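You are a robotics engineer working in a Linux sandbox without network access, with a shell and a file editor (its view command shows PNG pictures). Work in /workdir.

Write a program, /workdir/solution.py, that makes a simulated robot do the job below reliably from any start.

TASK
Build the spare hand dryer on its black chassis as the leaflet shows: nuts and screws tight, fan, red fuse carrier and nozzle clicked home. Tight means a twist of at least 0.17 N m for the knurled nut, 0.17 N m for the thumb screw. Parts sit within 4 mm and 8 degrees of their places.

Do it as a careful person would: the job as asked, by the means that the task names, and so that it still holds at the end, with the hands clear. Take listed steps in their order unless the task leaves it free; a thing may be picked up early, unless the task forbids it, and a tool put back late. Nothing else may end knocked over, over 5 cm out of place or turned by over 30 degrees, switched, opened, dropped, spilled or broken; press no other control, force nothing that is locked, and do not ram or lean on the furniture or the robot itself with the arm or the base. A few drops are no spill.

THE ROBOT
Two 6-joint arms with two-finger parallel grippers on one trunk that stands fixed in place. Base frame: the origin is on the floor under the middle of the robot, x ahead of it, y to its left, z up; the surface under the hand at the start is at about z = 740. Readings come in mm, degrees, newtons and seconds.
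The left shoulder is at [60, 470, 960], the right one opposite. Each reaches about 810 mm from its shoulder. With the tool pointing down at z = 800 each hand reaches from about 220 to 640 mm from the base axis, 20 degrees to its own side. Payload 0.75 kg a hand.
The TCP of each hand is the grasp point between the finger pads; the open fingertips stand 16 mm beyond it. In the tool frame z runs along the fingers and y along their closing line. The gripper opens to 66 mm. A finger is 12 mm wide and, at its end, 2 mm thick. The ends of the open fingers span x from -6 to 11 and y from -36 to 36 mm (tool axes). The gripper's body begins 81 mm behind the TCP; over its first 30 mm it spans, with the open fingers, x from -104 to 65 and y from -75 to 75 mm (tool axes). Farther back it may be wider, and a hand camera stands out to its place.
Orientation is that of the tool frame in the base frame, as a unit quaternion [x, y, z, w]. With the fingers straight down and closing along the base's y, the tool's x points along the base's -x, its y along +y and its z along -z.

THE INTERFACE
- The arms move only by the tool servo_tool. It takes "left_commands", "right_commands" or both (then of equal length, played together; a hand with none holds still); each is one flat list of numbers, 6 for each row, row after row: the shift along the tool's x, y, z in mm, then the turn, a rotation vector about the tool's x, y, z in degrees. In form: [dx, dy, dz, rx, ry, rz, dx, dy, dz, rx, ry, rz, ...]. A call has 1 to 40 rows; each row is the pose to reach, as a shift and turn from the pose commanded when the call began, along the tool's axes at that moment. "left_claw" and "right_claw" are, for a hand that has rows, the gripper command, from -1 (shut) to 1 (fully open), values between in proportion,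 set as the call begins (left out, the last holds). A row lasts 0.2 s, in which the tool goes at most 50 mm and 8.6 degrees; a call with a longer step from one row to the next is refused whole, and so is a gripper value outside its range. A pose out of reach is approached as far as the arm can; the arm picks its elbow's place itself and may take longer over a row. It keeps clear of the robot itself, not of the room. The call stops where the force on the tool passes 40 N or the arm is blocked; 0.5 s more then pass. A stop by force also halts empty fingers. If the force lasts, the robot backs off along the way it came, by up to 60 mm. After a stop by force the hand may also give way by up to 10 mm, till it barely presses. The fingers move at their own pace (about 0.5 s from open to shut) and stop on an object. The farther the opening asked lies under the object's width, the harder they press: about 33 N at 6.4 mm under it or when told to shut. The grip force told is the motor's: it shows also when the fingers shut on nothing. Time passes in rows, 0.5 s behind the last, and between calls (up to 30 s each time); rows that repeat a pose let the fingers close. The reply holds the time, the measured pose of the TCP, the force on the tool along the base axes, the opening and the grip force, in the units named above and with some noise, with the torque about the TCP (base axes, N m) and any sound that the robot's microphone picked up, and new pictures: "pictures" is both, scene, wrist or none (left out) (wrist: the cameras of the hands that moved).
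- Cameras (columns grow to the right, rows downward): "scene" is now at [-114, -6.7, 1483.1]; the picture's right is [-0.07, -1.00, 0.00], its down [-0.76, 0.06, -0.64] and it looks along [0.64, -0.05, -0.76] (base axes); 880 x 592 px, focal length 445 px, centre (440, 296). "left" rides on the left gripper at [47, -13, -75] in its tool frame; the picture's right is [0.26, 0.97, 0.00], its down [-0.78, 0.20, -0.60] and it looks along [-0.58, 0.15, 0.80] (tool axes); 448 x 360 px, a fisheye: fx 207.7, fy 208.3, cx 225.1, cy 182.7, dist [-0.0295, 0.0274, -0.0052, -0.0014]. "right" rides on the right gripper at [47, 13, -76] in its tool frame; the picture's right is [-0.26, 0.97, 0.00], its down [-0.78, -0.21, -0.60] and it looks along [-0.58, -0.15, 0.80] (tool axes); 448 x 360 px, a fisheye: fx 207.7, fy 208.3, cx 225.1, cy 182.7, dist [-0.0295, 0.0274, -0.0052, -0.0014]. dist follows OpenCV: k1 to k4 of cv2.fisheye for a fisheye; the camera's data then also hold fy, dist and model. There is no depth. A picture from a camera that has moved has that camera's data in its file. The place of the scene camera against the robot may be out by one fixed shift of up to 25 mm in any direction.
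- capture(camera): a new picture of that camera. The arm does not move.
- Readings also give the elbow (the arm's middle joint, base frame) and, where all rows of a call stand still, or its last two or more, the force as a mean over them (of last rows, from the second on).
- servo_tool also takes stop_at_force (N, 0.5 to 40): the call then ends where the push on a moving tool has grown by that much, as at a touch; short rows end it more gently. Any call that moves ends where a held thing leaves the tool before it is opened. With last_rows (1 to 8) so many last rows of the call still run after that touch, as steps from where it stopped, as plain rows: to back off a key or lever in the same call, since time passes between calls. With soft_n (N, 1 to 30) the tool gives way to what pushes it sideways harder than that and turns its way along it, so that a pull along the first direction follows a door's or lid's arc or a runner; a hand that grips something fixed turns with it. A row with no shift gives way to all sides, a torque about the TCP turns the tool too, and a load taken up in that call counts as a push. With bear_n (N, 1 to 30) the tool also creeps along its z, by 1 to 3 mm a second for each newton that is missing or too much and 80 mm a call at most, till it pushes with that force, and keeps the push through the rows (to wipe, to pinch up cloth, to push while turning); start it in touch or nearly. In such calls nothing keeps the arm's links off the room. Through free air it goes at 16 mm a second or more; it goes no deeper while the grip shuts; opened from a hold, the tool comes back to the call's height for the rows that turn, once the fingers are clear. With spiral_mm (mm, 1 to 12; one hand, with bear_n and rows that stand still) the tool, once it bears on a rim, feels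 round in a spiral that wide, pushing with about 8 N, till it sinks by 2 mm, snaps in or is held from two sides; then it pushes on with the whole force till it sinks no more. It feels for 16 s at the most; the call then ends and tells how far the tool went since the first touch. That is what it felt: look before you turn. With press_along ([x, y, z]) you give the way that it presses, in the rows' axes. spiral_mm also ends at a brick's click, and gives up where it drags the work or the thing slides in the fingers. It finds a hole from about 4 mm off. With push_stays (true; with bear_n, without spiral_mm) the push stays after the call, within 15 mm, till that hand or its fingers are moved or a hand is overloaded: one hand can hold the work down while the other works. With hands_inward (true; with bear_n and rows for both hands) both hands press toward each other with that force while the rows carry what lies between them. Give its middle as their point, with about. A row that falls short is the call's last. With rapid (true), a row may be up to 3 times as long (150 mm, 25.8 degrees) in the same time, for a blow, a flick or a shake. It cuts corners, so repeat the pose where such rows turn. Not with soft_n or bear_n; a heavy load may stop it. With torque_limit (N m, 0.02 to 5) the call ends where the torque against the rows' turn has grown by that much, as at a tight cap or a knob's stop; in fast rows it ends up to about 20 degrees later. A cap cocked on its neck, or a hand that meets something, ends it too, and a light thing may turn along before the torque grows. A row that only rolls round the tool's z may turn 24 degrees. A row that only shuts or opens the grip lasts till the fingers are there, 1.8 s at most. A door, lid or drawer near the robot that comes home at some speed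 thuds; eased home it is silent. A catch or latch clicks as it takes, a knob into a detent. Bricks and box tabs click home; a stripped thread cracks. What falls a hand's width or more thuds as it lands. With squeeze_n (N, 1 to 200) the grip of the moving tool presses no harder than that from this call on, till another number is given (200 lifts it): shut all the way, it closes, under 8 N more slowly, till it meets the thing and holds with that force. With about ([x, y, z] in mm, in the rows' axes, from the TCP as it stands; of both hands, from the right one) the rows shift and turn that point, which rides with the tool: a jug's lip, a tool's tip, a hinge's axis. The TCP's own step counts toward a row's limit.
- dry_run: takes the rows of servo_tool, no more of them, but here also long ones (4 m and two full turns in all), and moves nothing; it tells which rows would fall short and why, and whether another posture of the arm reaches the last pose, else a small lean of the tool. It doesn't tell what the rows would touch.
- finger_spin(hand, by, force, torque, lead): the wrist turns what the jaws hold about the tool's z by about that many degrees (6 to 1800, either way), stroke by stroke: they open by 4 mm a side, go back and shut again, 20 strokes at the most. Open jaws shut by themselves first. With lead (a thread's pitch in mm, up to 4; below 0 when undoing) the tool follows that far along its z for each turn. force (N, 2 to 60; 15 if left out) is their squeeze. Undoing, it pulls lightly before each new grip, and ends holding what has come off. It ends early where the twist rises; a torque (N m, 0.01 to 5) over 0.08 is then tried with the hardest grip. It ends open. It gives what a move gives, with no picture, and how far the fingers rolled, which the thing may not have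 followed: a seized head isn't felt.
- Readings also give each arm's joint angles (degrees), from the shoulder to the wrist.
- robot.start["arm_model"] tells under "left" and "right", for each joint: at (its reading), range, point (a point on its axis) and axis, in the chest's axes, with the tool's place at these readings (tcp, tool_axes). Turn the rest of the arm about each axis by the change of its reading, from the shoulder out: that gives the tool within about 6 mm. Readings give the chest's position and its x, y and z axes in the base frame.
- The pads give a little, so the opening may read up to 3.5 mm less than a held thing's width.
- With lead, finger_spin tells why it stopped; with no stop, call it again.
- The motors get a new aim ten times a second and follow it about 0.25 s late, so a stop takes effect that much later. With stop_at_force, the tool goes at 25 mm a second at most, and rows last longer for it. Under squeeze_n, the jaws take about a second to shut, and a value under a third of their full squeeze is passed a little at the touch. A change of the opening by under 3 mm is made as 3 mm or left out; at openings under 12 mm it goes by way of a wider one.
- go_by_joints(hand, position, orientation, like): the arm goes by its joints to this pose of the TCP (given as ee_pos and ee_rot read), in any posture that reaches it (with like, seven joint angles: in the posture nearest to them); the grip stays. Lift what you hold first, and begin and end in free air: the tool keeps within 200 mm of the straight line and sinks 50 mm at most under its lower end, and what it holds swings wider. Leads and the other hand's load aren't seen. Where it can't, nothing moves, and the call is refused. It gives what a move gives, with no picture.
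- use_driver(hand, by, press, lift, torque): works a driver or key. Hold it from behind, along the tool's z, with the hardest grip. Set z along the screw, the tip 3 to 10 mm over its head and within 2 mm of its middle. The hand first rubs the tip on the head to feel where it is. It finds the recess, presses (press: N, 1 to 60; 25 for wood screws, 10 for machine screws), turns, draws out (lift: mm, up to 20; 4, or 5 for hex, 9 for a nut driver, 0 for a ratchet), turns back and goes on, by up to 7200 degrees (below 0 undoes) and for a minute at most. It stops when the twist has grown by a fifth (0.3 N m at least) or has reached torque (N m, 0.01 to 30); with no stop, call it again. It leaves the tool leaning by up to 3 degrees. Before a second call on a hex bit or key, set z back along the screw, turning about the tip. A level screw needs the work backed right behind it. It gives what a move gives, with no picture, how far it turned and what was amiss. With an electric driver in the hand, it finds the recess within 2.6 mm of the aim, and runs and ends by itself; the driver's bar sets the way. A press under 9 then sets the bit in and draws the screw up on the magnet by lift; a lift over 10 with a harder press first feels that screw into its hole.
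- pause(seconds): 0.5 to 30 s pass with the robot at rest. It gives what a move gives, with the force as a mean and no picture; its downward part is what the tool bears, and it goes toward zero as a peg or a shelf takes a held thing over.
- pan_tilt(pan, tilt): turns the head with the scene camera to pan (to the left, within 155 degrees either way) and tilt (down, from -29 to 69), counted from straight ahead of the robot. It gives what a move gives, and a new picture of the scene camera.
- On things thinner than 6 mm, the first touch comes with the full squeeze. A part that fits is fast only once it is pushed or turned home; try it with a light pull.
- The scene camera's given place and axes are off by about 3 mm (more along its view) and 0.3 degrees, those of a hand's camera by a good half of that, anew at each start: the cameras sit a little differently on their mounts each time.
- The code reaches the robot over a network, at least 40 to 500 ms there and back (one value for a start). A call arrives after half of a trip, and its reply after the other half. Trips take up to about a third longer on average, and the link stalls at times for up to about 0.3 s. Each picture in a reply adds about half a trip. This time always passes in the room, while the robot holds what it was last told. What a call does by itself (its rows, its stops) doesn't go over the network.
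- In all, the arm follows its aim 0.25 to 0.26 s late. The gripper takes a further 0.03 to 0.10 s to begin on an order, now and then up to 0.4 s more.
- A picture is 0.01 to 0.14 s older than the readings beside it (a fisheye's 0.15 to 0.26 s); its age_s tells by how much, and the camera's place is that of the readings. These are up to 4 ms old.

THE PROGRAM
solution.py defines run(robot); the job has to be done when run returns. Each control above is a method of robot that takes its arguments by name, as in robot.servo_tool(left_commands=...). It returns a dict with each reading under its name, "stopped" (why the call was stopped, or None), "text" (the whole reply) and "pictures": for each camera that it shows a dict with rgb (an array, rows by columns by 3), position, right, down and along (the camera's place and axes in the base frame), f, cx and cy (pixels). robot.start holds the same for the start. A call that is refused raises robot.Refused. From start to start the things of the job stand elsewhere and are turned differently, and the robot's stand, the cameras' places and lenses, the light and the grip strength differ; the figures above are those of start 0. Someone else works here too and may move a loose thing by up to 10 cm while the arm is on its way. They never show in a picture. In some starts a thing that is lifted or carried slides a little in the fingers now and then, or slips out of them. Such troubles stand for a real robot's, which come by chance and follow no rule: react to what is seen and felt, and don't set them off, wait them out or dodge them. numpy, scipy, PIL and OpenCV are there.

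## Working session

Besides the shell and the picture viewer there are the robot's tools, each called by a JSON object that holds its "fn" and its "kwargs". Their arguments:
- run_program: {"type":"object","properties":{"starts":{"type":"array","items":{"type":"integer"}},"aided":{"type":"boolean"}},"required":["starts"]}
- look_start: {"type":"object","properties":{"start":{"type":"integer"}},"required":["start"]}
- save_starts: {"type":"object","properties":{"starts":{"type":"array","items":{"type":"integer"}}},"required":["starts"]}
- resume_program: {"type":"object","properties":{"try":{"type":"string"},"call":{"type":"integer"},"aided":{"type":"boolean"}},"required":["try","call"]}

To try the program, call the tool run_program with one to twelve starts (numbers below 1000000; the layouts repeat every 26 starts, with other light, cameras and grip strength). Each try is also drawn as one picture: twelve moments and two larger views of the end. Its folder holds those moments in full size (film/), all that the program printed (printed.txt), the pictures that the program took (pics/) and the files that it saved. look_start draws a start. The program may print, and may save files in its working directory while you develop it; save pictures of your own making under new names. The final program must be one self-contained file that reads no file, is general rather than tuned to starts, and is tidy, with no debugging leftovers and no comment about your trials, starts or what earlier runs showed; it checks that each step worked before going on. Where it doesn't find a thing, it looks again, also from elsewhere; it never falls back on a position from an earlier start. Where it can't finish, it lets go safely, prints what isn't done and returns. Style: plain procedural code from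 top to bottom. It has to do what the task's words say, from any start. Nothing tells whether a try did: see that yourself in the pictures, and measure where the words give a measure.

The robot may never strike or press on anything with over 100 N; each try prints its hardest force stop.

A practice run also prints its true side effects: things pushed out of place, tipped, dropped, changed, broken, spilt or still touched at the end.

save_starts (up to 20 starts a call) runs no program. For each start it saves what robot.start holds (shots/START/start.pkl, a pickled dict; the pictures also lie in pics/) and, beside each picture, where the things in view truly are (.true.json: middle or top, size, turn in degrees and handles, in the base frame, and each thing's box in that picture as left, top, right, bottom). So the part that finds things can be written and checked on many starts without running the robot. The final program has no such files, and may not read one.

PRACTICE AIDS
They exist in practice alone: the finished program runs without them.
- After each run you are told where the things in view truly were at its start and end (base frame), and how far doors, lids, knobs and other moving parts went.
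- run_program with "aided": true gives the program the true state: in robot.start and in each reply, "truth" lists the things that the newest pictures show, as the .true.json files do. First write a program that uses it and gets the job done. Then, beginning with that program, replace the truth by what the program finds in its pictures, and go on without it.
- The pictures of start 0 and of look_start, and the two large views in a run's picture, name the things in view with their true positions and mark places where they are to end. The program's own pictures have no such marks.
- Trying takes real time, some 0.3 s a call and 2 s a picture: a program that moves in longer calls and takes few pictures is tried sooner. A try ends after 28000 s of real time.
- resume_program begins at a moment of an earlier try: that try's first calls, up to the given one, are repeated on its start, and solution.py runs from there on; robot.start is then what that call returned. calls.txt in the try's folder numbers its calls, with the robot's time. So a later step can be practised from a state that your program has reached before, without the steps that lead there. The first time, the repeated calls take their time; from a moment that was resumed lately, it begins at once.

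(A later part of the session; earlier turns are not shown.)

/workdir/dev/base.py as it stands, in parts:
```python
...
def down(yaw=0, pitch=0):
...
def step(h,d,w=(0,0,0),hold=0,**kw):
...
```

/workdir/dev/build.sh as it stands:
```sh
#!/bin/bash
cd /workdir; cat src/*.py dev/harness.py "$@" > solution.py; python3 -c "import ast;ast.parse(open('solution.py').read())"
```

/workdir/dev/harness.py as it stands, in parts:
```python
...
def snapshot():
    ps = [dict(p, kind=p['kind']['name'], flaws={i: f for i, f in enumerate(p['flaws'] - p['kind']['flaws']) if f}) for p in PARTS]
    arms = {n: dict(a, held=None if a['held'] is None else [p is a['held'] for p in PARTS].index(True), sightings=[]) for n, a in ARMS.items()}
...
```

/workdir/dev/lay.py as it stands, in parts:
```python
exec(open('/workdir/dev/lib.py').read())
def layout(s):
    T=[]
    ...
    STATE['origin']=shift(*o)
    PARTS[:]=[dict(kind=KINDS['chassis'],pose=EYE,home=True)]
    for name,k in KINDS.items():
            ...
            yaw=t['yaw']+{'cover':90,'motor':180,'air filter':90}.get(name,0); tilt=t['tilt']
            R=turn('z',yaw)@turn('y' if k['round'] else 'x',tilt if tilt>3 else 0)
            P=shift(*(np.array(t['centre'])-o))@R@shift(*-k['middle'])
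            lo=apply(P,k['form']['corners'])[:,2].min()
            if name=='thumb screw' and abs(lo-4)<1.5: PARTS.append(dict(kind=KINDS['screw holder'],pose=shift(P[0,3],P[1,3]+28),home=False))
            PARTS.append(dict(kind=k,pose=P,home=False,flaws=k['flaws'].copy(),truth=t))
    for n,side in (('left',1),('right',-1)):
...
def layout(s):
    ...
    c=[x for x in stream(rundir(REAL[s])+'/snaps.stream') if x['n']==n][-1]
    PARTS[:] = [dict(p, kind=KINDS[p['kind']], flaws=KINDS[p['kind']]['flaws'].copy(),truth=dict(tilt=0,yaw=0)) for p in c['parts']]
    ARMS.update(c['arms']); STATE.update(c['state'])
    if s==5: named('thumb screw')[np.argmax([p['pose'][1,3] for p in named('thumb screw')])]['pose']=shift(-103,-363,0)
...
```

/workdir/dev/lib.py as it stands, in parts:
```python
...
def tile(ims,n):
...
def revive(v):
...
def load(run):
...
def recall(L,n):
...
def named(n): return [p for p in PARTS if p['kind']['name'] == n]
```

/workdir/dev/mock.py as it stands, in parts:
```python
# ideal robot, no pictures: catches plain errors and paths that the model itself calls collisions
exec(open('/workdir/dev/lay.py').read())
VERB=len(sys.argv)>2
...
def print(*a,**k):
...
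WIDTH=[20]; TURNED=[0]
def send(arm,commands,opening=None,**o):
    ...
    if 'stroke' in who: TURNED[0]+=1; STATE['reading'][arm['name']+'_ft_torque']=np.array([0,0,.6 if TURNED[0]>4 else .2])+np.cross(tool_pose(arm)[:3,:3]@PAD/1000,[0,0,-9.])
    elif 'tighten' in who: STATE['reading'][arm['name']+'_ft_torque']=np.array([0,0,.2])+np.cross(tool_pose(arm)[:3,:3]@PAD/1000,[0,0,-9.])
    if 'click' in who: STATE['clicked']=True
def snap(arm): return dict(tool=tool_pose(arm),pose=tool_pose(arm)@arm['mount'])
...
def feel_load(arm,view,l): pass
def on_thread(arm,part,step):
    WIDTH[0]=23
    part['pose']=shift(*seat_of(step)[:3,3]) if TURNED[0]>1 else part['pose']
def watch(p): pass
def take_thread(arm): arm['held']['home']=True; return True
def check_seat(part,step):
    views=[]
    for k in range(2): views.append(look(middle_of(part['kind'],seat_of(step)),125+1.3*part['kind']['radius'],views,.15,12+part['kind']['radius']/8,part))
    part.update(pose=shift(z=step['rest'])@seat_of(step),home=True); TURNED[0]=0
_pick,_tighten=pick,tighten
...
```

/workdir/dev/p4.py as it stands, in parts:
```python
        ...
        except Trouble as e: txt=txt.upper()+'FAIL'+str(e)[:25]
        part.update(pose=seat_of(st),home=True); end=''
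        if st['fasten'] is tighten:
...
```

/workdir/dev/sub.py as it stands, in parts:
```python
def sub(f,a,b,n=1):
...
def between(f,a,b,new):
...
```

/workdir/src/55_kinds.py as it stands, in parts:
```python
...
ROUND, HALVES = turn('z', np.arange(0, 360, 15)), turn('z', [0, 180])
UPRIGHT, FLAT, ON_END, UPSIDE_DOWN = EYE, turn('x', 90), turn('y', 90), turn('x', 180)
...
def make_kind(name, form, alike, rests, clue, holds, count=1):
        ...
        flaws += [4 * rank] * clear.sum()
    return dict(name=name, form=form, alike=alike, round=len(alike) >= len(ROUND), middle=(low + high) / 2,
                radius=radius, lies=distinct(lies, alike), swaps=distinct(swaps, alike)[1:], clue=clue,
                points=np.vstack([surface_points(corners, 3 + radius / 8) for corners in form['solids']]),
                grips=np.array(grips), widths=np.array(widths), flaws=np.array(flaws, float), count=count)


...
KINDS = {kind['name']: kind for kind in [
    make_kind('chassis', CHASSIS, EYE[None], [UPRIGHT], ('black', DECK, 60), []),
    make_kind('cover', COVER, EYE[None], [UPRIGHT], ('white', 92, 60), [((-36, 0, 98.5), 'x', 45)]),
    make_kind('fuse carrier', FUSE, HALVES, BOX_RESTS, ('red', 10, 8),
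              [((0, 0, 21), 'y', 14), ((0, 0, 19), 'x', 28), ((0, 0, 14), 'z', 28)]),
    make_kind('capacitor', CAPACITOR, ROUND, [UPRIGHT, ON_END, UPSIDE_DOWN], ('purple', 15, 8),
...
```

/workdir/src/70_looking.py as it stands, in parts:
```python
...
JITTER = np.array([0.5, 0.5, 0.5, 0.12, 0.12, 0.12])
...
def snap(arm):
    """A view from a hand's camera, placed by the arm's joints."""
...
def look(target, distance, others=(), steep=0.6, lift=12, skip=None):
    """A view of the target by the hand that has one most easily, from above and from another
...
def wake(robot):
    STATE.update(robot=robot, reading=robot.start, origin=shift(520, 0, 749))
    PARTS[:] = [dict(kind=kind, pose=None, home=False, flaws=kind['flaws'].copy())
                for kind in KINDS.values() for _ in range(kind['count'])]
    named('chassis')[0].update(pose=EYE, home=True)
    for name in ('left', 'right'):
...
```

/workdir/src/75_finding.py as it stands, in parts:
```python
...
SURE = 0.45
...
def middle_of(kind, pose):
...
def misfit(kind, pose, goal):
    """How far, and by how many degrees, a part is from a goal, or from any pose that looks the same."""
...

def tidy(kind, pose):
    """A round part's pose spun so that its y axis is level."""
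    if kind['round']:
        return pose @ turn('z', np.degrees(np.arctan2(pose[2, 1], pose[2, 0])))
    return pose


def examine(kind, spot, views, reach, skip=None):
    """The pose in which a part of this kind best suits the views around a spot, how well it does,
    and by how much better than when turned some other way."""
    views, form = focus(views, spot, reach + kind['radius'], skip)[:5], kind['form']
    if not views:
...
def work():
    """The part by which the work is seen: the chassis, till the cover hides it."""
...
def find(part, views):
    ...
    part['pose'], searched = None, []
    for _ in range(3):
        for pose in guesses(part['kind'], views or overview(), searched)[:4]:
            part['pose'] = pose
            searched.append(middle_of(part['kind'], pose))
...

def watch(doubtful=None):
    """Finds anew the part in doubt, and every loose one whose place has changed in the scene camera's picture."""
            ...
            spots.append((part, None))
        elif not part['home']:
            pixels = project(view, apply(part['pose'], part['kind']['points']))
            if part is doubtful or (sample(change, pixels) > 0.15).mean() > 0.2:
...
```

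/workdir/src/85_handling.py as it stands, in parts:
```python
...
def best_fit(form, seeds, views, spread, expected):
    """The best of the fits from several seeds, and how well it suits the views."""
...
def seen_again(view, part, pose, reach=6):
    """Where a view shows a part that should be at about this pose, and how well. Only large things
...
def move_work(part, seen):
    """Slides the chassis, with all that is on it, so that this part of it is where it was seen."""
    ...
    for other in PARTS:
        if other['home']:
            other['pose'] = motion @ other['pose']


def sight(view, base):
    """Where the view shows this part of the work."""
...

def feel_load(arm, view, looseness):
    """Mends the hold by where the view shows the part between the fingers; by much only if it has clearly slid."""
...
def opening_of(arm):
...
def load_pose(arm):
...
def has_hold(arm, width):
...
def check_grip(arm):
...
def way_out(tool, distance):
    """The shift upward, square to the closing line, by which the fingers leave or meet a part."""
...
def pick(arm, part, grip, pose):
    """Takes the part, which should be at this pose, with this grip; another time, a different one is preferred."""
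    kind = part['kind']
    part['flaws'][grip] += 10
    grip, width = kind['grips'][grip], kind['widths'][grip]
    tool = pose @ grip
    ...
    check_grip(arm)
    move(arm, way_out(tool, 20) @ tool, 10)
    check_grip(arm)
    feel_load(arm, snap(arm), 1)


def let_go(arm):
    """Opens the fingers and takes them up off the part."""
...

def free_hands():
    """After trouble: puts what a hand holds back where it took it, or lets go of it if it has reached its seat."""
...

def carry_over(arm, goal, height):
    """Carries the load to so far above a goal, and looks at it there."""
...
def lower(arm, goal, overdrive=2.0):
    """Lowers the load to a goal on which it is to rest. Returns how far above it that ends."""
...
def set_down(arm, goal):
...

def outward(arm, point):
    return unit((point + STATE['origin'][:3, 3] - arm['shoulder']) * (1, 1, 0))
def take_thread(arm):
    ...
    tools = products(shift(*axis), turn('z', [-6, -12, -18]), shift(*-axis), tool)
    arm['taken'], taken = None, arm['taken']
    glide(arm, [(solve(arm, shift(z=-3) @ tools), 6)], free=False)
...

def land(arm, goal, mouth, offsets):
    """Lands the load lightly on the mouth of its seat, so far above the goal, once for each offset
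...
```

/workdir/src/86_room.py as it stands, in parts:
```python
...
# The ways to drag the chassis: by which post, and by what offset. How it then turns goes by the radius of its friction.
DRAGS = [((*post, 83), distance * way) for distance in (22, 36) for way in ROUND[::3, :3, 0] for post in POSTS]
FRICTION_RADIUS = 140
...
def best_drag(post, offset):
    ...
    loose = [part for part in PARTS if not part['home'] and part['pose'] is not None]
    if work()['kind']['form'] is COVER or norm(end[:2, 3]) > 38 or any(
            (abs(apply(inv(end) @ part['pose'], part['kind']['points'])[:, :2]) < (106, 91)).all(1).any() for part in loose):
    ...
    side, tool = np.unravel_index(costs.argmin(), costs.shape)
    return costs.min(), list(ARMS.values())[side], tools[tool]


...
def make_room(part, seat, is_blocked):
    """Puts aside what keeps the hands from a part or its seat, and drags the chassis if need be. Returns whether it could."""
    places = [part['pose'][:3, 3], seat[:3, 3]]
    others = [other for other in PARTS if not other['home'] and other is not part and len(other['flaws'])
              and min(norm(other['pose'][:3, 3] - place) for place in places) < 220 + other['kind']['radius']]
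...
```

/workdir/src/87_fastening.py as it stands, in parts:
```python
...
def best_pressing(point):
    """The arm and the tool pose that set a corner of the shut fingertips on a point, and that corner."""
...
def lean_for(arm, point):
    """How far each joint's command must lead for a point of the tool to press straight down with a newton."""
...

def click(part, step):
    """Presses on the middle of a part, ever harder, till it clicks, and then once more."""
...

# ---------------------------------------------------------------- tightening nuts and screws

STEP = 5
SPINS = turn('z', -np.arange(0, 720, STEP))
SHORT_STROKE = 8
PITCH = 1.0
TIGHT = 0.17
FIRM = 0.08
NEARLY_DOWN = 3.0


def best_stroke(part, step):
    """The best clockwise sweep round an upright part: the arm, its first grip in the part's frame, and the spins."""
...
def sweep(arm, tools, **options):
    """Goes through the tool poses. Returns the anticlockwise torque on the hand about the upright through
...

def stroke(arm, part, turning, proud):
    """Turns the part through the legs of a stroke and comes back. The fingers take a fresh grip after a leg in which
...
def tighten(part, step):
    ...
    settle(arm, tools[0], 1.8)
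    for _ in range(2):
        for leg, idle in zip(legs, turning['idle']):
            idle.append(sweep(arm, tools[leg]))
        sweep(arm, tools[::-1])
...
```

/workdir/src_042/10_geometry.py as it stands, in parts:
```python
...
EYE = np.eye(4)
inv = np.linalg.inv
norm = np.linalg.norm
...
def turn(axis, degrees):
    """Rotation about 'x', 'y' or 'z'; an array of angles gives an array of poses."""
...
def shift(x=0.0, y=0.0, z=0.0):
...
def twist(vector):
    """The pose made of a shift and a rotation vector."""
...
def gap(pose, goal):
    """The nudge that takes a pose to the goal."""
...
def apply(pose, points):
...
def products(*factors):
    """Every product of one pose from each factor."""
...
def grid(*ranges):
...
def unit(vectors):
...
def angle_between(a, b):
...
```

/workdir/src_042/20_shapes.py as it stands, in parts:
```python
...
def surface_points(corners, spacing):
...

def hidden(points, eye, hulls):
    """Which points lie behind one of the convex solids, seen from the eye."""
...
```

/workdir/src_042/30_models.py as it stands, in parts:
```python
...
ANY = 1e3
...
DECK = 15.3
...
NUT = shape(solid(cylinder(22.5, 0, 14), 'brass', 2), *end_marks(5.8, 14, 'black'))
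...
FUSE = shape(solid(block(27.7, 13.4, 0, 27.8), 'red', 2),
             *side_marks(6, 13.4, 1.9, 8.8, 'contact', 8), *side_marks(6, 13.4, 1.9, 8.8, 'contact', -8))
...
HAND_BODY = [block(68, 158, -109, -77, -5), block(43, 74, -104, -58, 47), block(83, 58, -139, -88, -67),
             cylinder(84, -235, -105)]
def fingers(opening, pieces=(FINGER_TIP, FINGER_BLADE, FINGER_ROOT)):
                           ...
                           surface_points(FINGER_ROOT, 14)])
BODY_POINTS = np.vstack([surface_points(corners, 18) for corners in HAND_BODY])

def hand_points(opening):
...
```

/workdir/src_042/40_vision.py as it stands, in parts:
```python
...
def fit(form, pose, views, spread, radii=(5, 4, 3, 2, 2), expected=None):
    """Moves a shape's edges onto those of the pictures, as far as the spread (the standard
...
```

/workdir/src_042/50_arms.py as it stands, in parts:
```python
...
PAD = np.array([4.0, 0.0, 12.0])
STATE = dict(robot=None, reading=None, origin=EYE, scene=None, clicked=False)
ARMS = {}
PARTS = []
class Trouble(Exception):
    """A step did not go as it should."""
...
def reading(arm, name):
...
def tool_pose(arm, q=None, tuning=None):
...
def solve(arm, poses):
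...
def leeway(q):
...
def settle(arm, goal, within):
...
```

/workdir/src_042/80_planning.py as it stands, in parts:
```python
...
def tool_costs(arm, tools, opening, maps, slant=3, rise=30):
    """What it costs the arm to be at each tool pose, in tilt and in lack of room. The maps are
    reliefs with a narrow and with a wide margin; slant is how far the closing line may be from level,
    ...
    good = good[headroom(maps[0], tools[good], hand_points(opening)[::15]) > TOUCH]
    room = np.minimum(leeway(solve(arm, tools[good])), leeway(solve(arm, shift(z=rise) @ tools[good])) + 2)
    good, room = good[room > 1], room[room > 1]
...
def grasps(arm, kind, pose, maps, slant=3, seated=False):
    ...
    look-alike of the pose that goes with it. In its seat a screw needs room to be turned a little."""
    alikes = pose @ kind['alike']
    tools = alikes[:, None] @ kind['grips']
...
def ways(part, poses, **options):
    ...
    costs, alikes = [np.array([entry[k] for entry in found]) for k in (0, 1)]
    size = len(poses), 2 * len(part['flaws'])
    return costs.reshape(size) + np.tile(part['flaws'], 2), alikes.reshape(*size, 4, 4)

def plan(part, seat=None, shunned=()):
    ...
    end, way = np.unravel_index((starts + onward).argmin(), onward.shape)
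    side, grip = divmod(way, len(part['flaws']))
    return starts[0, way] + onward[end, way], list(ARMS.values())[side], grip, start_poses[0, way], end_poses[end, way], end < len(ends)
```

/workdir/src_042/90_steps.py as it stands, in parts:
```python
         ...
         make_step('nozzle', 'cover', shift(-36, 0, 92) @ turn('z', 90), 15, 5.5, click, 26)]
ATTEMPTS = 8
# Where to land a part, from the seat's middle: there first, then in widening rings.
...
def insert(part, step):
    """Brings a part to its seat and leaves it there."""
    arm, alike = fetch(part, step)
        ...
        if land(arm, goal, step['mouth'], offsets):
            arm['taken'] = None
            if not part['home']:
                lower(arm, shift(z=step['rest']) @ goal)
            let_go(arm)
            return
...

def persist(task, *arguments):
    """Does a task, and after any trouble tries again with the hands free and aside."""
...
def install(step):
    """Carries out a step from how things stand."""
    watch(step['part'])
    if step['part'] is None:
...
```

```bash
cd /workdir; sed -n 1,89p src/20_shapes.py; grep -c . /dev/null; for d in runs/04[26]_*; do grep -H "thud\|not in the fingers" $d/debug.txt | cut -c1-110; done
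```

```text
# ---------------------------------------------------------------- shapes: sets of coloured convex solids

def cylinder(diameter, z0, z1, x=0.0, y=0.0):
    angles = np.radians(np.arange(0, 360, 15))
    ring = np.c_[np.cos(angles), np.sin(angles)] * diameter * 0.5025 + (x, y)
    return np.array([(*corner, z) for z in (z0, z1) for corner in ring])


def block(length, width, z0, z1, x=0.0, y=0.0, rounding=0.0):
    outline = []
    for quarter, (sx, sy) in enumerate([(1, 1), (-1, 1), (-1, -1), (1, -1)]):
        for angle in np.radians(90 * quarter + np.linspace(0, 90, 5 if rounding else 1)):
            outline.append((x + sx * (length / 2 - rounding) + rounding * np.cos(angle),
                            y + sy * (width / 2 - rounding) + rounding * np.sin(angle)))
    return np.array([(*corner, z) for z in (z0, z1) for corner in outline])


def solid(corners, colour, spacing=3.0):
    """A convex solid, with points along its edges and points over its skin."""
    hull = ConvexHull(corners)
    normals = hull.equations[:, :3]
    creases = {}
    for face, (triangle, neighbours) in enumerate(zip(hull.simplices, hull.neighbors)):
        for k, other in enumerate(neighbours):
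            if normals[face] @ normals[other] < 0.9999:
                creases[tuple(sorted(np.delete(triangle, k)))] = normals[face], normals[other]
    edges = []
    for (a, b), (face1, face2) in sorted(creases.items()):
        line = corners[b] - corners[a]
        count = int(norm(line) / spacing + 0.77) or 1
        for part in (np.arange(count) + 0.5) / count:
            edges.append([corners[a] + part * line, line / count, face1, face2])
    triangles = corners[hull.simplices]
    areas = norm(np.cross(triangles[:, 1] - triangles[:, 0], triangles[:, 2] - triangles[:, 0]), axis=1) / 2
    count = int(areas.sum() / (1.5 * spacing) ** 2) + 12
    faces = np.searchsorted(np.cumsum(areas), (np.arange(count) + 0.5) / count * areas.sum())
    weights = np.random.default_rng(0).dirichlet(np.ones(3), count)
    return dict(corners=corners, planes=np.unique(hull.equations.round(5), axis=0), flat=False,
                edges=np.array(edges), dark=np.full(len(edges), colour == 'black'),
                skin=np.stack([(triangles[faces] * weights[..., None]).sum(1), normals[faces]], 1),
                area=np.full(count, areas.sum() / count), colour=np.full(count, colour, object))


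def mark(corners, colour, facing=(0, 0, 1), spacing=3.0):
    """A hole, pocket or print on a face: the side of a thin solid that looks along facing."""
    piece = solid(corners, colour, spacing)
    rim = (piece['edges'][:, 2:] @ facing).max(1) > 0.8
    top = piece['skin'][:, 1] @ facing > 0.8
    edges = piece['edges'][rim]
    swap = edges[:, 3] @ facing > 0.8
    edges[swap] = edges[swap][:, [0, 1, 3, 2]]
    return dict(piece, flat=True, edges=edges, dark=piece['dark'][rim], skin=piece['skin'][top],
                area=piece['area'][top], colour=piece['colour'][top])


def end_marks(diameter, height, colour):
    return [mark(cylinder(diameter, height - 0.1, height), colour), mark(cylinder(diameter, 0, 0.1), colour, (0, 0, -1))]


def side_marks(length, thickness, z0, z1, colour, x=0.0):
    return [mark(block(length, 0.1, z0, z1, x, side * (thickness / 2 - 0.05)), colour, (0, side, 0)) for side in (1, -1)]


def depth_in(planes, points):
    """How deep the points lie in a convex solid; negative outside."""
    return -(points @ planes[:, :3].T + planes[:, 3]).max(-1)


def shape(*pieces):
    """Joins solids and marks, leaving out what one of them buries of another."""
    joined = {key: [] for key in ('edges', 'dark', 'printed', 'skin', 'area', 'colour')}
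    for piece in pieces:
        edges, skin = np.ones(len(piece['edges']), bool), np.ones(len(piece['skin']), bool)
        for other in pieces:
            if other is not piece and not (piece['flat'] and not other['flat']):
                edges &= depth_in(other['planes'], piece['edges'][:, 0]) < 0.2
                skin &= depth_in(other['planes'], piece['skin'][:, 0] + 0.02 * piece['skin'][:, 1]) < -0.1 * other['flat']
        joined['printed'].append(np.full(edges.sum(), piece['flat']))
        for key in ('edges', 'dark'):
            joined[key].append(piece[key][edges])
        for key in ('skin', 'area', 'colour'):
            joined[key].append(piece[key][skin])
    bodies = [piece for piece in pieces if not piece['flat']]
    return dict({key: np.concatenate(value) for key, value in joined.items()},
                hulls=[body['planes'] for body in bodies], solids=[body['corners'] for body in bodies],
                corners=np.vstack([body['corners'] for body in bodies]))


0
runs/042_start149/debug.txt: 758 Trouble: the thumb screw is not in the fingers.
runs/042_start158/debug.txt: 270 HEARD thud
runs/042_start158/debug.txt: 306 HEARD thud
runs/046_start219/debug.txt: 528 HEARD thud
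runs/046_start228/debug.txt: 257 Trouble: the motor mount is not in the fingers.
runs/046_start230/debug.txt: 943 HEARD thud, thud
runs/046_start233/debug.txt: 920 Trouble: the thumb screw is not in the fingers.
runs/046_start233/debug.txt: 941 Trouble: the thumb screw is not in the fingers.
```

```bash
cd /workdir; rm -rf src_046; cp -r src src_046; cat > dev/e1.py <<'E'
exec(open('/workdir/dev/sub.py').read())
sub('20_shapes.py','''def hidden(points''','''def lattice(corners, spacing):
    """Points in even rows over a block, but for its face towards -z."""
    low, high = corners.min(0), corners.max(0)
    points = grid(*[np.linspace(a, b, int((b - a) / spacing) + 2) for a, b in zip(low, high)])
    return points[(points == high).any(1) | (points == low)[:, :2].any(1)]


def hidden(points''')
sub('30_models.py',"np.vstack([surface_points(corners, 18) for corners in HAND_BODY])","np.vstack([lattice(corners, 12) for corners in HAND_BODY[:3]] + [surface_points(HAND_BODY[3], 18)])")

# kinds
sub('55_kinds.py',"return dict(name=name, form=form, alike=alike, round=len(alike) >= len(ROUND), middle=(low + high) / 2,\n                radius=radius,",
 "return dict(name=name, form=form, alike=alike, spins=alike[alike[:, 2, 2] > 0], round=len(alike) >= len(ROUND),\n                middle=(low + high) / 2, radius=radius,")
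sub('55_kinds.py',"flaws=np.array(flaws, float)","flaws=np.array([flaws, flaws], float)")

# finding
between('75_finding.py','def tidy(kind','def examine(','''def tidy(kind, pose):
    """A round part's pose spun so that its y axis is level. One that looks the same either way up has its
    top upward or, if it has toppled off the board, away from that."""
    if not kind['round']:
        return pose
    top = unit(pose[:3, 3] - np.clip(pose[:3, 3], (-180, -365, -ANY), (110, 365, ANY))) + (0, 0, 1)
    pose = max(pose @ kind['alike'], key=lambda alike: alike[:3, 2] @ top)
    return pose @ turn('z', np.degrees(np.arctan2(pose[2, 1], pose[2, 0])))


''')
sub('70_looking.py',"pose=None, home=False, flaws=kind['flaws'].copy())","pose=None, home=False, flaws=kind['flaws'].copy(), turns=0, twists=[])")

# planning
between('80_planning.py',"    room = np.minimum(leeway(solve(arm, tools[good]))","    return costs\n",'''    q = solve(arm, tools[good])
    room = np.minimum(leeway(q), leeway(solve(arm, shift(z=rise) @ tools[good])) + 2)
    good, room, elbow = good[room > 1], room[room > 1], q[room > 1, 2]
    tight, wide = [headroom(heights, tools[good], hand_points(opening)) for heights in maps]
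    costs[good] = (0.3 * tilt[good] + 0.8 * np.maximum(tilt[good] - 45, 0) + 60 * abs(tools[good, 2, 1])
                   + 3 * np.maximum(12 - room, 0) + 3 * np.maximum(32 - elbow, 0)
                   + 8 * np.maximum(2.5 - tight, 0) + 25 * (wide < 0) + NEVER * (tight < TOUCH))
''')
sub('80_planning.py',"in tilt and in lack of room","in tilt, in stretch and in lack of room")
sub('80_planning.py',"alikes = pose @ kind['alike']","alikes = pose @ kind['spins']")
sub('80_planning.py',"    size = len(poses), 2 * len(part['flaws'])\n    return costs.reshape(size) + np.tile(part['flaws'], 2), ","    size = len(poses), part['flaws'].size\n    return costs.reshape(size) + part['flaws'].ravel(), ")
sub('80_planning.py',"side, grip = divmod(way, len(part['flaws']))","side, grip = np.unravel_index(way, part['flaws'].shape)")

# handling
sub('85_handling.py',"    part['flaws'][grip] += 10\n","    part['flaws'][:, grip] += 10\n    part['flaws'][list(ARMS).index(arm['name'])] += 8\n")
sub('85_handling.py',"another time, a different one is preferred","another time, others are preferred")
between('85_handling.py',"def sight(view, base)","def feel_load(",'''def glimpse(view, base, reach):
    """Where the view shows this part of the work, if it does; the work is then taken to stand there."""
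    seen, _ = seen_again(view, base, base['pose'], reach)
    matched, length = fit(base['kind']['form'], seen, [dict(view, blockers=blockers(base))], JITTER, [2])[2:]
    print('   sight', base['kind']['name'], gap(base['pose'], seen), round(matched / length, 2), round(length))
    if matched > 0.35 * length:
        move_work(base, seen)
        return seen


def sight(view, base):
    for reach in (6, 20):
        seen = glimpse(view, base, reach)
        if seen is not None:
            return seen
    raise Trouble('the %s does not show' % base['kind']['name'])


def find_work():
    """Sees from two sides where the work stands after it may have been pushed."""
    base, views = work(), []
    for reach in (40, 12):
        views.append(look(middle_of(base['kind'], base['pose']), 125 + base['kind']['radius'], views, lift=25, skip=base))
        glimpse(views[-1], base, reach)


''')
between('85_handling.py',"def free_hands()","def carry_over(","")
sub('85_handling.py',"def outward(arm, point)",'''def put_back(arm):
    """Sets the load down at a free spot that suits the grip; failing that, where it was taken."""
    part = arm['held']
    poses, risks = stages(part)
    poses, risks = products(poses, part['kind']['spins']), np.repeat(risks, len(part['kind']['spins']))
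    costs = risks + tool_costs(arm, poses @ inv(arm['hold']), opening_for(arm['width']), (relief(3, part), relief(9, part)), 8)
    if costs.min(initial=NEVER) < 70:
        set_down(arm, poses[costs.argmin()])
    else:
        travel(arm, solve(arm, shift(z=12) @ arm['taken']))
        move(arm, shift(z=1) @ arm['taken'], 5, free=False)
        let_go(arm)


def free_hands():
    """After trouble: puts a load down, or lets go of it if it has reached its seat, and opens the fingers."""
    for arm in ARMS.values():
        part = arm['held']
        if part is None:
            if opening_of(arm) > 1.5 and reading(arm, 'grip_force') > 2:
                stay(arm, opening=opening_of(arm) + 10)
        elif arm['taken'] is None:
            let_go(arm)
        elif has_hold(arm, arm['width']):
            put_back(arm)
        else:
            if opening_of(arm) > 1.5 and norm(gap(arm['taken'], tool_pose(arm))[:3]) > 35:
                travel(arm, solve(arm, shift(z=20) @ arm['taken']))
            let_go(arm)
            part['pose'] = shift(*middle_of(part['kind'], part['pose'])[:2])


def outward(arm, point)''')

# room
sub('86_room.py',"for distance in (22, 36)","for distance in (22, 36, 48)")
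sub('86_room.py',"norm(end[:2, 3]) > 38","norm(end[:2, 3]) > 44")
sub('86_room.py',"""    for _ in range(2):
        sight(look(apply(chassis['pose'], (0, 0, DECK))[0], 250, lift=25), chassis)
""","    find_work()\n")
sub('86_room.py',"len(other['flaws'])","other['flaws'].size")

# fastening
between('87_fastening.py',"def click(part","# ---------------------------------------------------------------- tightening",'''def press(arm, point, depth):
    """Presses a point of the tool straight down, ever harder, till there is a click or the point gives way."""
    command, lean, start = arm['command'], lean_for(arm, point), tool_pose(arm) @ shift(*point)
    for force in range(5, 40, 5):
        send(arm, command + np.linspace(force - 4, force, 4)[:, None] * lean)
        moved = gap(start, tool_pose(arm) @ shift(*point))
        print('   press', force, moved[:3], reading(arm, 'wrist_force'))
        if STATE['clicked'] or norm(moved[:2]) > 6 or moved[2] < -depth - 4:
            break


def click(part, step):
    """Presses on the middle of a part with the fingertips, unless it has clicked already."""
    if not STATE['clicked']:
        arm, tool, corner = best_pressing(apply(part['pose'], (0, 0, step['top']))[0])
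        use(arm)
        travel(arm, solve(arm, shift(z=22) @ tool), opening=40)
        seen, quality = seen_again(snap(arm), part, part['pose'])
        if quality < 0.3:
            raise Trouble('the %s is not where it was' % step['name'])
        tool = shift(*gap(part['pose'], seen)[:2]) @ tool
        stay(arm, opening=0)
        settle(arm, shift(z=6) @ tool, 1.5)
        move(arm, shift(z=-3) @ tool, 4, free=False)
        press(arm, corner, step['rest'])
        move(arm, tool_pose(arm), free=False)
        move(arm, shift(z=25) @ tool_pose(arm), 10)
    if not STATE['clicked']:
        raise Trouble('the %s has not clicked' % step['name'])
    part['pose'] = seat_of(step)


''')
sub('87_fastening.py',"NEARLY_DOWN = 3.0\n","""# Turns from where a thread catches: the strokes go gingerly from the first of these on, the part sits
# at the second, and by the third the fingers have slipped on it for more than a whole turn.
NEARLY_DOWN, DOWN, OVERRUN = 5.4, 6.2, 7.4
""")
s=open('/workdir/src/87_fastening.py').read()
s=s[:s.index('def stroke(')]+'''def feel_friction(arm, part, turning, leg_steps):
    """Cuts the stroke into legs, and goes through it twice with open fingers to feel the joints' friction in each."""
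    count, tools = len(turning['spins']) - 1, part['pose'] @ turning['spins'] @ turning['grip']
    turning['legs'] = np.array_split(np.arange(1, count + 1), -(-count // leg_steps))
    turning['idle'] = [[] for _ in turning['legs']]
    settle(arm, tools[0], 1.8)
    for _ in range(2):
        for leg, idle in zip(turning['legs'], turning['idle']):
            idle.append(sweep(arm, tools[leg]))
        sweep(arm, tools[::-1])


def stroke(arm, part, turning):
    """Turns the part through the legs of a stroke and comes back. The fingers take a fresh grip after a leg in which
    they may have slipped or the pads wandered, and the pivot is moved to where they wander least."""
    width, gripped_at = part['kind']['widths'][0], None
    for leg, idle in zip(turning['legs'], turning['idle']):
        if gripped_at is None:
            gripped_at = leg[0] - 1
            tools = part['pose'] @ shift(*turning['pivot']) @ SPINS @ shift(*-turning['pivot']) @ turning['grip']
            settle(arm, tools[gripped_at], 1.8)
        part['turns'] += len(leg) * STEP / 360
        pressed = shift(z=-1 if part['turns'] < 3 else 0) @ tools[leg]
        felt = sweep(arm, pressed, free=False, wait=2 * (gripped_at == leg[0] - 1), opening=0)
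        if not has_hold(arm, width):
            raise Trouble('the fingers missed the %s' % part['kind']['name'])
        twist_felt = felt - max(idle)
        wander = gap(tools[leg[-1]] @ shift(*PAD), tool_pose(arm) @ shift(*PAD))[:3] * (1, 1, 0)
        print('   leg', leg[-1], round(part['turns'], 2), round(felt, 2), round(twist_felt, 2), wander[:2].round(1))
        if part['turns'] > NEARLY_DOWN:
            part['twists'] = part['twists'] + [twist_felt]
        fresh = twist_felt >= FIRM or norm(wander) > 3 or part['turns'] > DOWN
        if fresh or leg is turning['legs'][-1]:
            chord = (EYE - SPINS[leg[-1] - gripped_at])[:3, :3]
            turning['pivot'] = np.clip(turning['pivot'] + 0.6 * wander @ chord / (chord[0] @ chord[0] + 0.3), -6, 6)
            gripped_at = None
        if is_tight(part) or leg is turning['legs'][-1]:
            break
        if fresh:
            stay(arm, opening=width + 10)
    sweep(arm, tools[leg[-1]::-1], wait=2, opening=width + 10)


def is_tight(part):
    """Whether enough of the last grips have met a firm twist. It takes more of them if none read as tight,
    for the twist eases before it can be read."""
    firm = [felt for felt in part['twists'][-20:] if felt >= FIRM]
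    return part['turns'] > OVERRUN or part['turns'] > DOWN and len(firm) >= (7 if max(firm, default=0) >= TIGHT else 13)


def on_thread(arm, part, step):
    """Looks from where the hand is at a nut or screw, at the height that its turns give, and mends its place."""
    view = snap(arm)
    height = seat_of(step)[2, 3] + max(step['rest'] - PITCH * part['turns'], 0)
    pose = shift(*part['pose'][:2, 3], height)
    for reach in (4, 14):
        seen, quality = seen_again(view, part, pose, reach)
        print('   thread', round(part['turns'], 2), gap(pose, seen)[:3], gap(seat_of(step), seen)[:3], round(quality, 2))
        if quality > 0.3:
            part['pose'] = shift(*seen[:2, 3], height)
            return
    raise Trouble('the %s does not show on its thread' % step['name'])


def turn_down(part, step):
    """Turns a nut or screw down, stroke by stroke, and on with the hardest grip till it is tight."""
    if len(best_stroke(part, step)[2]) < SHORT_STROKE:
        make_room(part, seat_of(step), lambda: len(best_stroke(part, step)[2]) < SHORT_STROKE)
    arm, grip, spins = best_stroke(part, step)
    if arm is None:
        raise Trouble('no hand can turn the %s' % step['name'])
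    print('   turning', arm['name'], len(spins), angle_between(grip[:3, 2], (0, 0, -1)).round())
    turning = dict(grip=grip, spins=spins, pivot=np.zeros(3))
    part['pose'] = shift(*seat_of(step)[:3, 3])
    use(arm)
    travel(arm, solve(arm, shift(z=step['rest'] + 20) @ part['pose'] @ grip), opening=part['kind']['widths'][0] + 10)
    leg_steps, look_at = None, 0
    while not is_tight(part):
        if part['turns'] >= look_at:
            on_thread(arm, part, step)
            look_at = part['turns'] + (0.2 if part['turns'] > DOWN else 0.4)
        wanted = 4 if part['turns'] + len(spins) * STEP / 360 > NEARLY_DOWN + 0.3 else 18
        if leg_steps != wanted:
            leg_steps = wanted
            feel_friction(arm, part, turning, leg_steps)
        stroke(arm, part, turning)
    move(arm, shift(z=25) @ tool_pose(arm), 10)
    print('   twists', np.round(part['twists'][-24:], 2), round(part['turns'], 2))


def tighten(part, step):
    """Tightens a nut or screw, and sees that it has gone down."""
    if not is_tight(part):
        turn_down(part, step)
    proud = gap(seat_of(step), seen_at_seat(part, step, 0))[2]
    if proud > 2.5:
        part.update(turns=0, twists=[], home=proud < step['rest'] - 1)
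        raise Trouble('the %s has not gone down its thread' % step['name'])
    part['pose'] = seat_of(step)
'''
open('/workdir/src/87_fastening.py','w').write(s)
E
cat dev/sub.py; python dev/e1.py
```

```text
def sub(f,a,b,n=1):
    f='/workdir/'+f; s=open(f).read(); assert a in s,(f,a); open(f,'w').write(s.replace(a,b) if n==0 else s.replace(a,b,n))
def between(f,a,b,new):
    f='/workdir/'+f; s=open(f).read(); i=s.index(a); j=s.index(b,i+1) if b else len(s); open(f,'w').write(s[:i]+new+s[j:])Traceback (most recent call last):
  File "/workdir/dev/e1.py", line 2, in <module>
    sub('20_shapes.py','''def hidden(points''','''def lattice(corners, spacing):
    ~~~^^^^^^^^^^^^^^^^^^^^^^^^^^^^^^^^^^^^^^^^^^^^^^^^^^^^^^^^^^^^^^^^^^^^^^^^^
        """Points in even rows over a block, but for its face towards -z."""
        ^^^^^^^^^^^^^^^^^^^^^^^^^^^^^^^^^^^^^^^^^^^^^^^^^^^^^^^^^^^^^^^^^^^^
    ...<4 lines>...
    
    
    def hidden(points''')
    ^^^^^^^^^^^^^^^^^^^^^
  File "<string>", line 2, in sub
FileNotFoundError: [Errno 2] No such file or directory: '/workdir/20_shapes.py'
```

```bash
cd /workdir; sed -i "s#f='/workdir/'+f;#f='/workdir/'+('src/' if f[0].isdigit() else '')+f;#" dev/sub.py; python dev/e1.py && cat > dev/e2.py <<'E'
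exec(open('/workdir/dev/sub.py').read())
sub('70_looking.py',"pose=None, home=False, flaws","pose=None, placed=False, home=False, flaws")
sub('70_looking.py',"update(pose=EYE, home=True)","update(pose=EYE, placed=True, home=True)")
sub('75_finding.py',"        elif not part['home']:\n            pixels","        elif not part['placed']:\n            pixels")
sub('85_handling.py',"        if other['home']:\n            other['pose'] = motion","        if other['placed']:\n            other['pose'] = motion")
sub('85_handling.py',"        elif arm['taken'] is None:\n","        elif part['placed']:\n")
sub('85_handling.py',"    move(arm, way_out(tool, 20) @ tool, 10)\n    check_grip(arm)\n","    move(arm, way_out(tool, 20) @ tool, 10)\n    part['placed'] = False\n    check_grip(arm)\n")
between('85_handling.py',"    arm['taken'], taken = None","def land(",'''    arm['held']['placed'] = True
    glide(arm, [(solve(arm, shift(z=-3) @ tools), 6)], free=False)
    low = load_pose(arm)[2, 3]
    move(arm, shift(z=4.5) @ tools[-1], 4, free=False)
    print('   thread', round(low - axis[2], 1), round(load_pose(arm)[2, 3] - low, 1), reading(arm, 'wrist_force')[2])
    caught = bool(load_pose(arm)[2, 3] - low < 2 and reading(arm, 'wrist_force')[2] < -5)
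    arm['held'].update(placed=caught, home=caught)
    return caught


''')
sub('87_fastening.py',"        twist_felt = felt - max(idle)\n","        twist_felt = felt - np.percentile(idle[-12:], 70)\n")
sub('87_fastening.py',"            part['twists'] = part['twists'] + [twist_felt]\n","            part['twists'].append(twist_felt)\n        else:\n            idle.append(felt)\n")
sub('87_fastening.py',"NEARLY_DOWN + 0.3 else 18","NEARLY_DOWN + 0.3 else 9")
between('87_fastening.py',"    proud = gap(seat_of(step), seen_at_seat","    part['pose'] = seat_of(step)\n",'''    pose = seen_at_seat(part, step, 0)
    if not is_seated(part, pose, seat_of(step), 0):
        caught = gap(seat_of(step), pose)[2] < step['rest'] - 1
        part.update(pose=pose, turns=NEARLY_DOWN if caught else 0, twists=[], home=caught)
        raise Trouble('the %s has not gone down its thread' % step['name'])
''')
sub('90_steps.py',"""            arm['taken'] = None
            if not part['home']:
                lower(arm, shift(z=step['rest']) @ goal)
""","""            part['placed'] = True
            if not part['home']:
                lower(arm, shift(z=step['rest']) @ goal)
            if part['kind']['form'] is FUSE:
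                press(arm, PAD, step['rest'] - 2)
""")
sub('90_steps.py','"""Brings a part to its seat and leaves it there."""','"""Brings a part to its seat and leaves it there. The fuse carrier tips easily, so it is pressed while still held."""')
between('90_steps.py',"def check_seat(","def persist(",'''def is_seated(part, pose, seat, rest):
    """Whether a part at this pose is in its seat, or straight over it by no more than rest."""
    off, angle = misfit(part['kind'], pose, shift(z=np.clip(gap(seat, pose)[2], 0, rest)) @ seat)
    return off < 3 and angle < 5


def seen_at_seat(part, step, rest):
    """How the part lies at its seat, by two views, or by more if it does not look seated."""
    kind, base, pose, views = part['kind'], named(step['base'])[0], part['pose'], []
    for count in range(4):
        view = look(middle_of(kind, seat_of(step)), 125 + 1.3 * kind['radius'], views, 0.15, 12 + kind['radius'] / 8, part)
        if step['name'] != 'cover':
            seen = sight(view, base)
            view['pose'] = base['pose'] @ inv(seen) @ view['pose']
        views.append(dict(view, blockers=blockers(part)))
        if count:
            seeds = products(shift(z=np.linspace(0, step['mouth'], 5)), seat_of(step), turn('z', [0, -8, 8]))
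            pose, quality = best_fit(kind['form'], [pose, *seeds], views, [2, 2, 6, 4, 4, 6], None)
            print('   seat', gap(seat_of(step), pose), round(quality, 2))
            if quality > 0.3 and is_seated(part, pose, seat_of(step), rest):
                return pose
    if quality < SURE:
        part['placed'] = part['home']
        raise Trouble('the %s does not show in its place' % step['name'])
    return pose


def check_seat(part, step):
    """Sees whether the part is in its seat or rests over it. A nut that has dropped past its thread is upside down."""
    pose = seen_at_seat(part, step, step['rest'])
    part.update(pose=pose, home=is_seated(part, pose, seat_of(step), step['rest']))
    if part['kind']['form'] is NUT and is_seated(part, pose, seat_of(step), 0):
        part.update(pose=tidy(part['kind'], pose) @ shift(z=14) @ UPSIDE_DOWN, home=False)


''')
between('90_steps.py',"    watch(step['part'])","    for _ in range(3):\n        if not part['home']:\n            insert",'''    if step['part'] is not None:
        find_work()
    watch(step['part'])
    if step['part'] is None:
        step['part'] = min((part for part in named(step['name']) if not part['home']), key=lambda part: plan(part, seat_of(step))[0])
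    part = step['part']
    if part['placed'] and not part['home']:
        check_seat(part, step)
''')
sub('90_steps.py',"ATTEMPTS = 8","ATTEMPTS = 10")
sub('dev/harness.py',"flaws={i: f for i, f in enumerate(p['flaws'] - p['kind']['flaws']) if f})","flaws=None, twists=list(p['twists']))")
sub('dev/harness.py',"PARTS[:] = [dict(p, kind=KINDS","PARTS[:] = [dict(dict(dict(turns=0, twists=[], placed=p['home']), **p), kind=KINDS")
sub('dev/lib.py',"    PARTS[:] = [dict(p, kind=KINDS[p['kind']], flaws=","    PARTS[:] = [dict(dict(dict(turns=0, twists=[], placed=p['home']), **p), kind=KINDS[p['kind']], flaws=")
sub('dev/lay.py',"    PARTS[:] = [dict(p, kind=KINDS[p['kind']], flaws=","    PARTS[:] = [dict(dict(dict(turns=0, twists=[], placed=p['home']), **p), kind=KINDS[p['kind']], flaws=")
sub('dev/lay.py',"    ARMS.update(c['arms']); STATE","    for p in PARTS: p['pose']=tidy(p['kind'],p['pose'])\n    ARMS.update(c['arms']); STATE")
sub('dev/lay.py',"PARTS[:]=[dict(kind=KINDS['chassis'],pose=EYE,home=True)]","PARTS[:]=[dict(kind=KINDS['chassis'],pose=EYE,home=True,placed=True)]")
sub('dev/lay.py',"R=turn('z',yaw)@turn('y' if k['round'] else 'x',tilt if tilt>3 else 0)","R=turn('z',yaw)@turn('x',tilt if tilt>3 else 0)")
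sub('dev/lay.py',"PARTS.append(dict(kind=k,pose=P,home=False,","PARTS.append(dict(kind=k,pose=tidy(k,P),home=False,placed=False,turns=0,twists=[],")
sub('dev/lay.py',"pose=shift(P[0,3],P[1,3]+28),home=False)","pose=shift(P[0,3],P[1,3]+28),home=False,placed=False)")
sub('dev/p4.py',"part.update(pose=seat_of(st),home=True)","part.update(pose=seat_of(st),home=True,placed=True)")
sub('dev/mock.py',"part.update(pose=shift(z=step['rest'])@seat_of(step),home=True)","part.update(pose=shift(z=step['rest'])@seat_of(step),home=True,placed=True)")
between('dev/mock.py',"def on_thread(","def watch(","def on_thread(arm,part,step):\n    WIDTH[0]=23; part['turns']=max(part['turns'],5)\n    part['pose']=shift(*seat_of(step)[:3,3])\ndef seen_at_seat(part,step,rest): return seat_of(step)\ndef glimpse(*a): pass\n")
sub('dev/mock.py',"elif 'tighten' in who","elif 'feel_friction' in who")
sub('dev/mock.py',"if 'click' in who","if 'press' in who")
open('/workdir/dev/lay.py','a').write("REAL.update({1:'046_start209',3:'046_start211',11:'046_start219',13:'046_start221',16:'046_start224',20:'046_start228',21:'046_start229',22:'046_start230',23:'046_start231',25:'046_start233'})\n")
E
python dev/e2.py; grep -n "taken" src/*.py; (time python dev/p4.py "[20,3,25,22,8,14,17,21,23,0,1,2,4]" > /tmp/p4a.txt 2>&1 &) ; time python dev/p4.py "[5,6,7,9,10,11,12,13,15,16,18,19,24]"; cat /tmp/p4a.txt
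```

```text
src/80_planning.py:96:    down and taken anew; without a seat, away from the shunned points. Returns the whole cost, the arm, the grip,
src/85_handling.py:35:    """Where the view shows this part of the work, if it does; the work is then taken to stand there."""
src/85_handling.py:122:    arm.update(held=part, width=width, taken=tool, hold=shift(y=-apply(hold @ grip, PAD)[0, 1]) @ hold)
src/85_handling.py:170:    """Sets the load down at a free spot that suits the grip; failing that, where it was taken."""
src/85_handling.py:178:        travel(arm, solve(arm, shift(z=12) @ arm['taken']))
src/85_handling.py:179:        move(arm, shift(z=1) @ arm['taken'], 5, free=False)
src/85_handling.py:195:            if opening_of(arm) > 1.5 and norm(gap(arm['taken'], tool_pose(arm))[:3]) > 35:
src/85_handling.py:196:                travel(arm, solve(arm, shift(z=20) @ arm['taken']))
5 [514.  26.] moun:32 moun:307>116 moto:140>30 nut:23(l65/35) nut:35>('  room', None, ['cover'])>('  aside', 'cover', 133)(r60/35) fan :33 air :118 heat:17 fuse:135 capa:4 sens:5 cove:45 scre:131(l90/40) scre:0(r180/0) nozz:23 60s
6 [ 466. -117.] moun:14 moun:0 moto:127>18 nut:28(r35/30) nut:111>0(r120/20) fan :162>21 air :129>0 heat:280>125 fuse:238>120 capa:0 sens:0 cove:0 scre:46(r100/40) scre:185(r180/0) nozz:0 64s
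7 [518. -17.] moun:34 moun:135>30 moto:59 nut:27(l60/35) nut:129>24(r80/20) fan :44 air :133>5 heat:27 fuse:171>2 capa:13 sens:34 cove:23 scre:182>47(l65/40) scre:5(r180/0) nozz:14 54s
9 [ 470. -126.] moun:41 moun:112>0 moto:109>0 nut:66(l50/40) nut:121>0(r120/20) fan :102 air :131>0 heat:120 fuse:141 capa:0 sens:202>0 cove:0 scre:22(r100/40) scre:0(r180/0) nozz:4 75s
10 [462.  26.] moun:9 moun:53 moto:17 nut:23(l60/30) nut:103(r80/30) fan :21 air :244>0 heat:1 fuse:121 capa:0 sens:0 cove:18 scre:44(l130/35) scre:161(r180/0) nozz:14 32s
11 [513. -23.] moun:37 moun:140>30 moto:74 nut:27(l40/35) nut:124>19(r60/20) fan :77 air :129>0 heat:33 fuse:236>71 capa:14 sens:18 cove:23 scre:50(l75/45) scre:1(r180/0) nozz:13 43s
12 [513.  25.] moun:18 moun:146>41 moto:28 nut:23(l65/35) nut:133>28(r60/35) fan :35 air :106 heat:14 fuse:215>103 capa:4 sens:5 cove:103 scre:61(l90/40) scre:0(r180/0) nozz:23 48s
13 [508. -77.] moun:64 moun:44 moto:139>27 nut:70(l40/40) nut:114>9(r85/30) fan :171>26 air :150>0 heat:132>9 fuse:243>71 capa:18 sens:55 cove:9 scre:92(r40/45) scre:0(r180/0) nozz:4 61s
15 [518. -68.] moun:63 moun:157>14 moto:140>23 nut:54(l55/40) nut:10(r95/20) fan :177>26 air :129>0 heat:107 fuse:212>100 capa:26 sens:60 cove:11 scre:107(l40/45) scre:1(r180/0) nozz:4 73s
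Still running in the background as job /tmp/bash_jobs.1000/8ab8489ead17 (pid 13441).
```

```bash
cd /workdir; cat > dev/q2.py <<'E'
exec(open('/workdir/dev/lib.py').read())
# on_thread with seen_again, against truth
for run in sys.argv[1:]:
    L=load('046_start'+run); rows=[]
    for v in L['views']:
        if v['tag']!='on_thread': continue
        recall(L,v['call']); v=revive(v); pad=apply(v['tool'],PAD)[0]
        part=min([p for p in PARTS if p['kind']['name'] in('knurled nut','thumb screw') and p['pose'] is not None],key=lambda p:norm(p['pose'][:2,3]-pad[:2]))
        t=[t for t in v['truth'] if t['name'].endswith(part['kind']['name'])]
        o=STATE['origin'][:3,3]
        if not t: continue
        t=min(t,key=lambda t:norm(np.array(t['centre'])[:2]-o[:2]-pad[:2]))
        st=[s for s in STEPS if s['name']==part['kind']['name']][0]
        proud=t['centre'][2]-(788 if 'nut' in st['name'] else 845)
        pose=shift(*part['pose'][:2,3],seat_of(st)[2,3]+proud)
        seen,q=seen_again(v,part,pose,4); s2,q2=seen_again(v,part,shift(7,-8)@pose,14); s3,q3=seen_again(v,part,shift(7,-8)@pose,4)
        rows.append((st['name'][-3:],v['call'],q,*gap(pose,seen)[:2],q2,norm(gap(seen,s2)[:2]),q3,norm(gap(seen,s3)[:2])))
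    for k in('nut','rew'):
        a=np.array([r[1:] for r in rows if r[0]==k])
        if len(a): print(run,k,len(a),'q',np.percentile(a[:,1],[0,10,50]),'shift',np.percentile(norm(a[:,2:4],axis=1),[50,90,100]),'far ok',(a[:,5]<1).mean().round(2),'false near',((a[:,6]>.3)&(a[:,7]>2)).mean().round(2),flush=True)
E
sleep 200; cat /tmp/bash_jobs.1000/8ab8489ead17/stdout | tail -n +17; cat /tmp/p4a.txt
```

```text
15 [518. -68.] moun:63 moun:157>14 moto:140>23 nut:54(l55/40) nut:10(r95/20) fan :177>26 air :129>0 heat:107 fuse:212>100 capa:26 sens:60 cove:11 scre:107(l40/45) scre:1(r180/0) nozz:4 73s
16 [ 465. -118.] moun:83 moun:156>0 moto:129>0 nut:10(r35/25) nut:105>0(r125/20) fan :4 air :8 heat:218>51 fuse:211 capa:27 sens:44 cove:1 scre:22(r110/40) scre:0(r180/0) nozz:0 76s
18 [463. -18.] moun:28 moun:56 moto:30 nut:23(l65/35) nut:114>9(r110/15) fan :24 air :129>0 heat:14 fuse:259>71 capa:0 sens:4 cove:10 scre:267>83(l105/40) scre:310>83(r180/0) nozz:4 53s
19 [564.  38.] moun:49 moun:('  room', None, ['cover'])>('  aside', 'cover', 82)>115 moto:216>93 nut:33(l50/40) nut:183>78>('  room', ((86.0, 69.0, 83), array([-22.,   0.,   0.])), [])>('  drag', 37, 'left')(r35/35) fan :61 air :150>20 heat:30 fuse:222>99 capa:13 sens:225 cove:105 scre:46(l65/40) scre:3(r155/25) nozz:27 125s
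20 [ 500. -174.] moun:29 MOUN:FAILno hand can bring the mot('  room', None, None) moto:145>5 nut:23(r35/30) nut:113>0(r95/0) fan :168>5 air :134>5 heat:19 fuse:77 capa:28 sens:139>0 cove:0 scre:27(r90/40) scre:1(r180/0) nozz:0 49s
3 [461.  41.] moun:9 moun:251>98 moto:134>18 nut:22(l60/30) nut:292>132(r70/20) fan :26 air :34 heat:1 fuse:('  room', ((86.0, 69.0, 83), array([ -0., -48.,   0.])), [])>('  drag', 8, 'left')>255>71 capa:0 sens:0 cove:14 scre:22(l100/40) scre:0(r180/0) nozz:9 142s
25 [464.  29.] moun:5 moun:268>89 moto:18 nut:26(l60/30) nut:51(r80/35) fan :19 air :30 heat:0 fuse:('  room', ((86.0, 69.0, 83), array([22.,  0.,  0.])), [])>('  drag', 6, 'left')>158 capa:0 sens:0 cove:24 scre:59(l115/40) scre:0(r180/0) nozz:18 70s
22 [ 463. -124.] moun:15 moun:153>0 moto:109>0 nut:18(r35/30) nut:105>0(r110/10) fan :132>0 air :42 heat:123>0 fuse:230>118 capa:0 sens:92 cove:0 scre:24(r100/40) scre:272>86(r180/0) nozz:0 76s
8 [ 518. -176.] moun:18 moun:135>5 moto:18 nut:105(r35/45) nut:142>0(r95/0) fan :144>11 air :135>5 heat:1 fuse:276>103 capa:124 sens:136>5 cove:0 scre:27(r80/40) scre:1(r180/0) nozz:0 92s
14 [ 514. -160.] moun:125>19 moun:311>77 moto:217>94 nut:13(r40/45) nut:27(r110/10) fan :135 air :1 heat:27 fuse:229>96 capa:18 sens:0 cove:0 scre:19(r95/40) scre:0(r180/0) nozz:0 53s
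17 [512. -75.] moun:83 moun:236>105 moto:133>18 nut:72(l40/40) nut:120>9(r105/15) fan :158>26 air :129>0 heat:108 fuse:96 capa:83 sens:38 cove:9 scre:99(r40/45) scre:3(r180/0) nozz:4 121s
21 [509. -75.] moun:86 moun:128>15 moto:141>27 nut:77(l50/40) nut:150>13(r100/25) fan :129>26 air :129>0 heat:134>5 fuse:95 capa:23 sens:0 cove:14 scre:110(r40/45) scre:5(r180/0) nozz:4 100s
23 [507. -62.] moun:88 moun:98 moto:163>41 nut:52(l40/35) nut:123>18(r75/30) fan :133>31 air :93 heat:98 fuse:226>99 capa:22 sens:0 cove:14 scre:124(l40/45) scre:0(r180/0) nozz:5 85s
```

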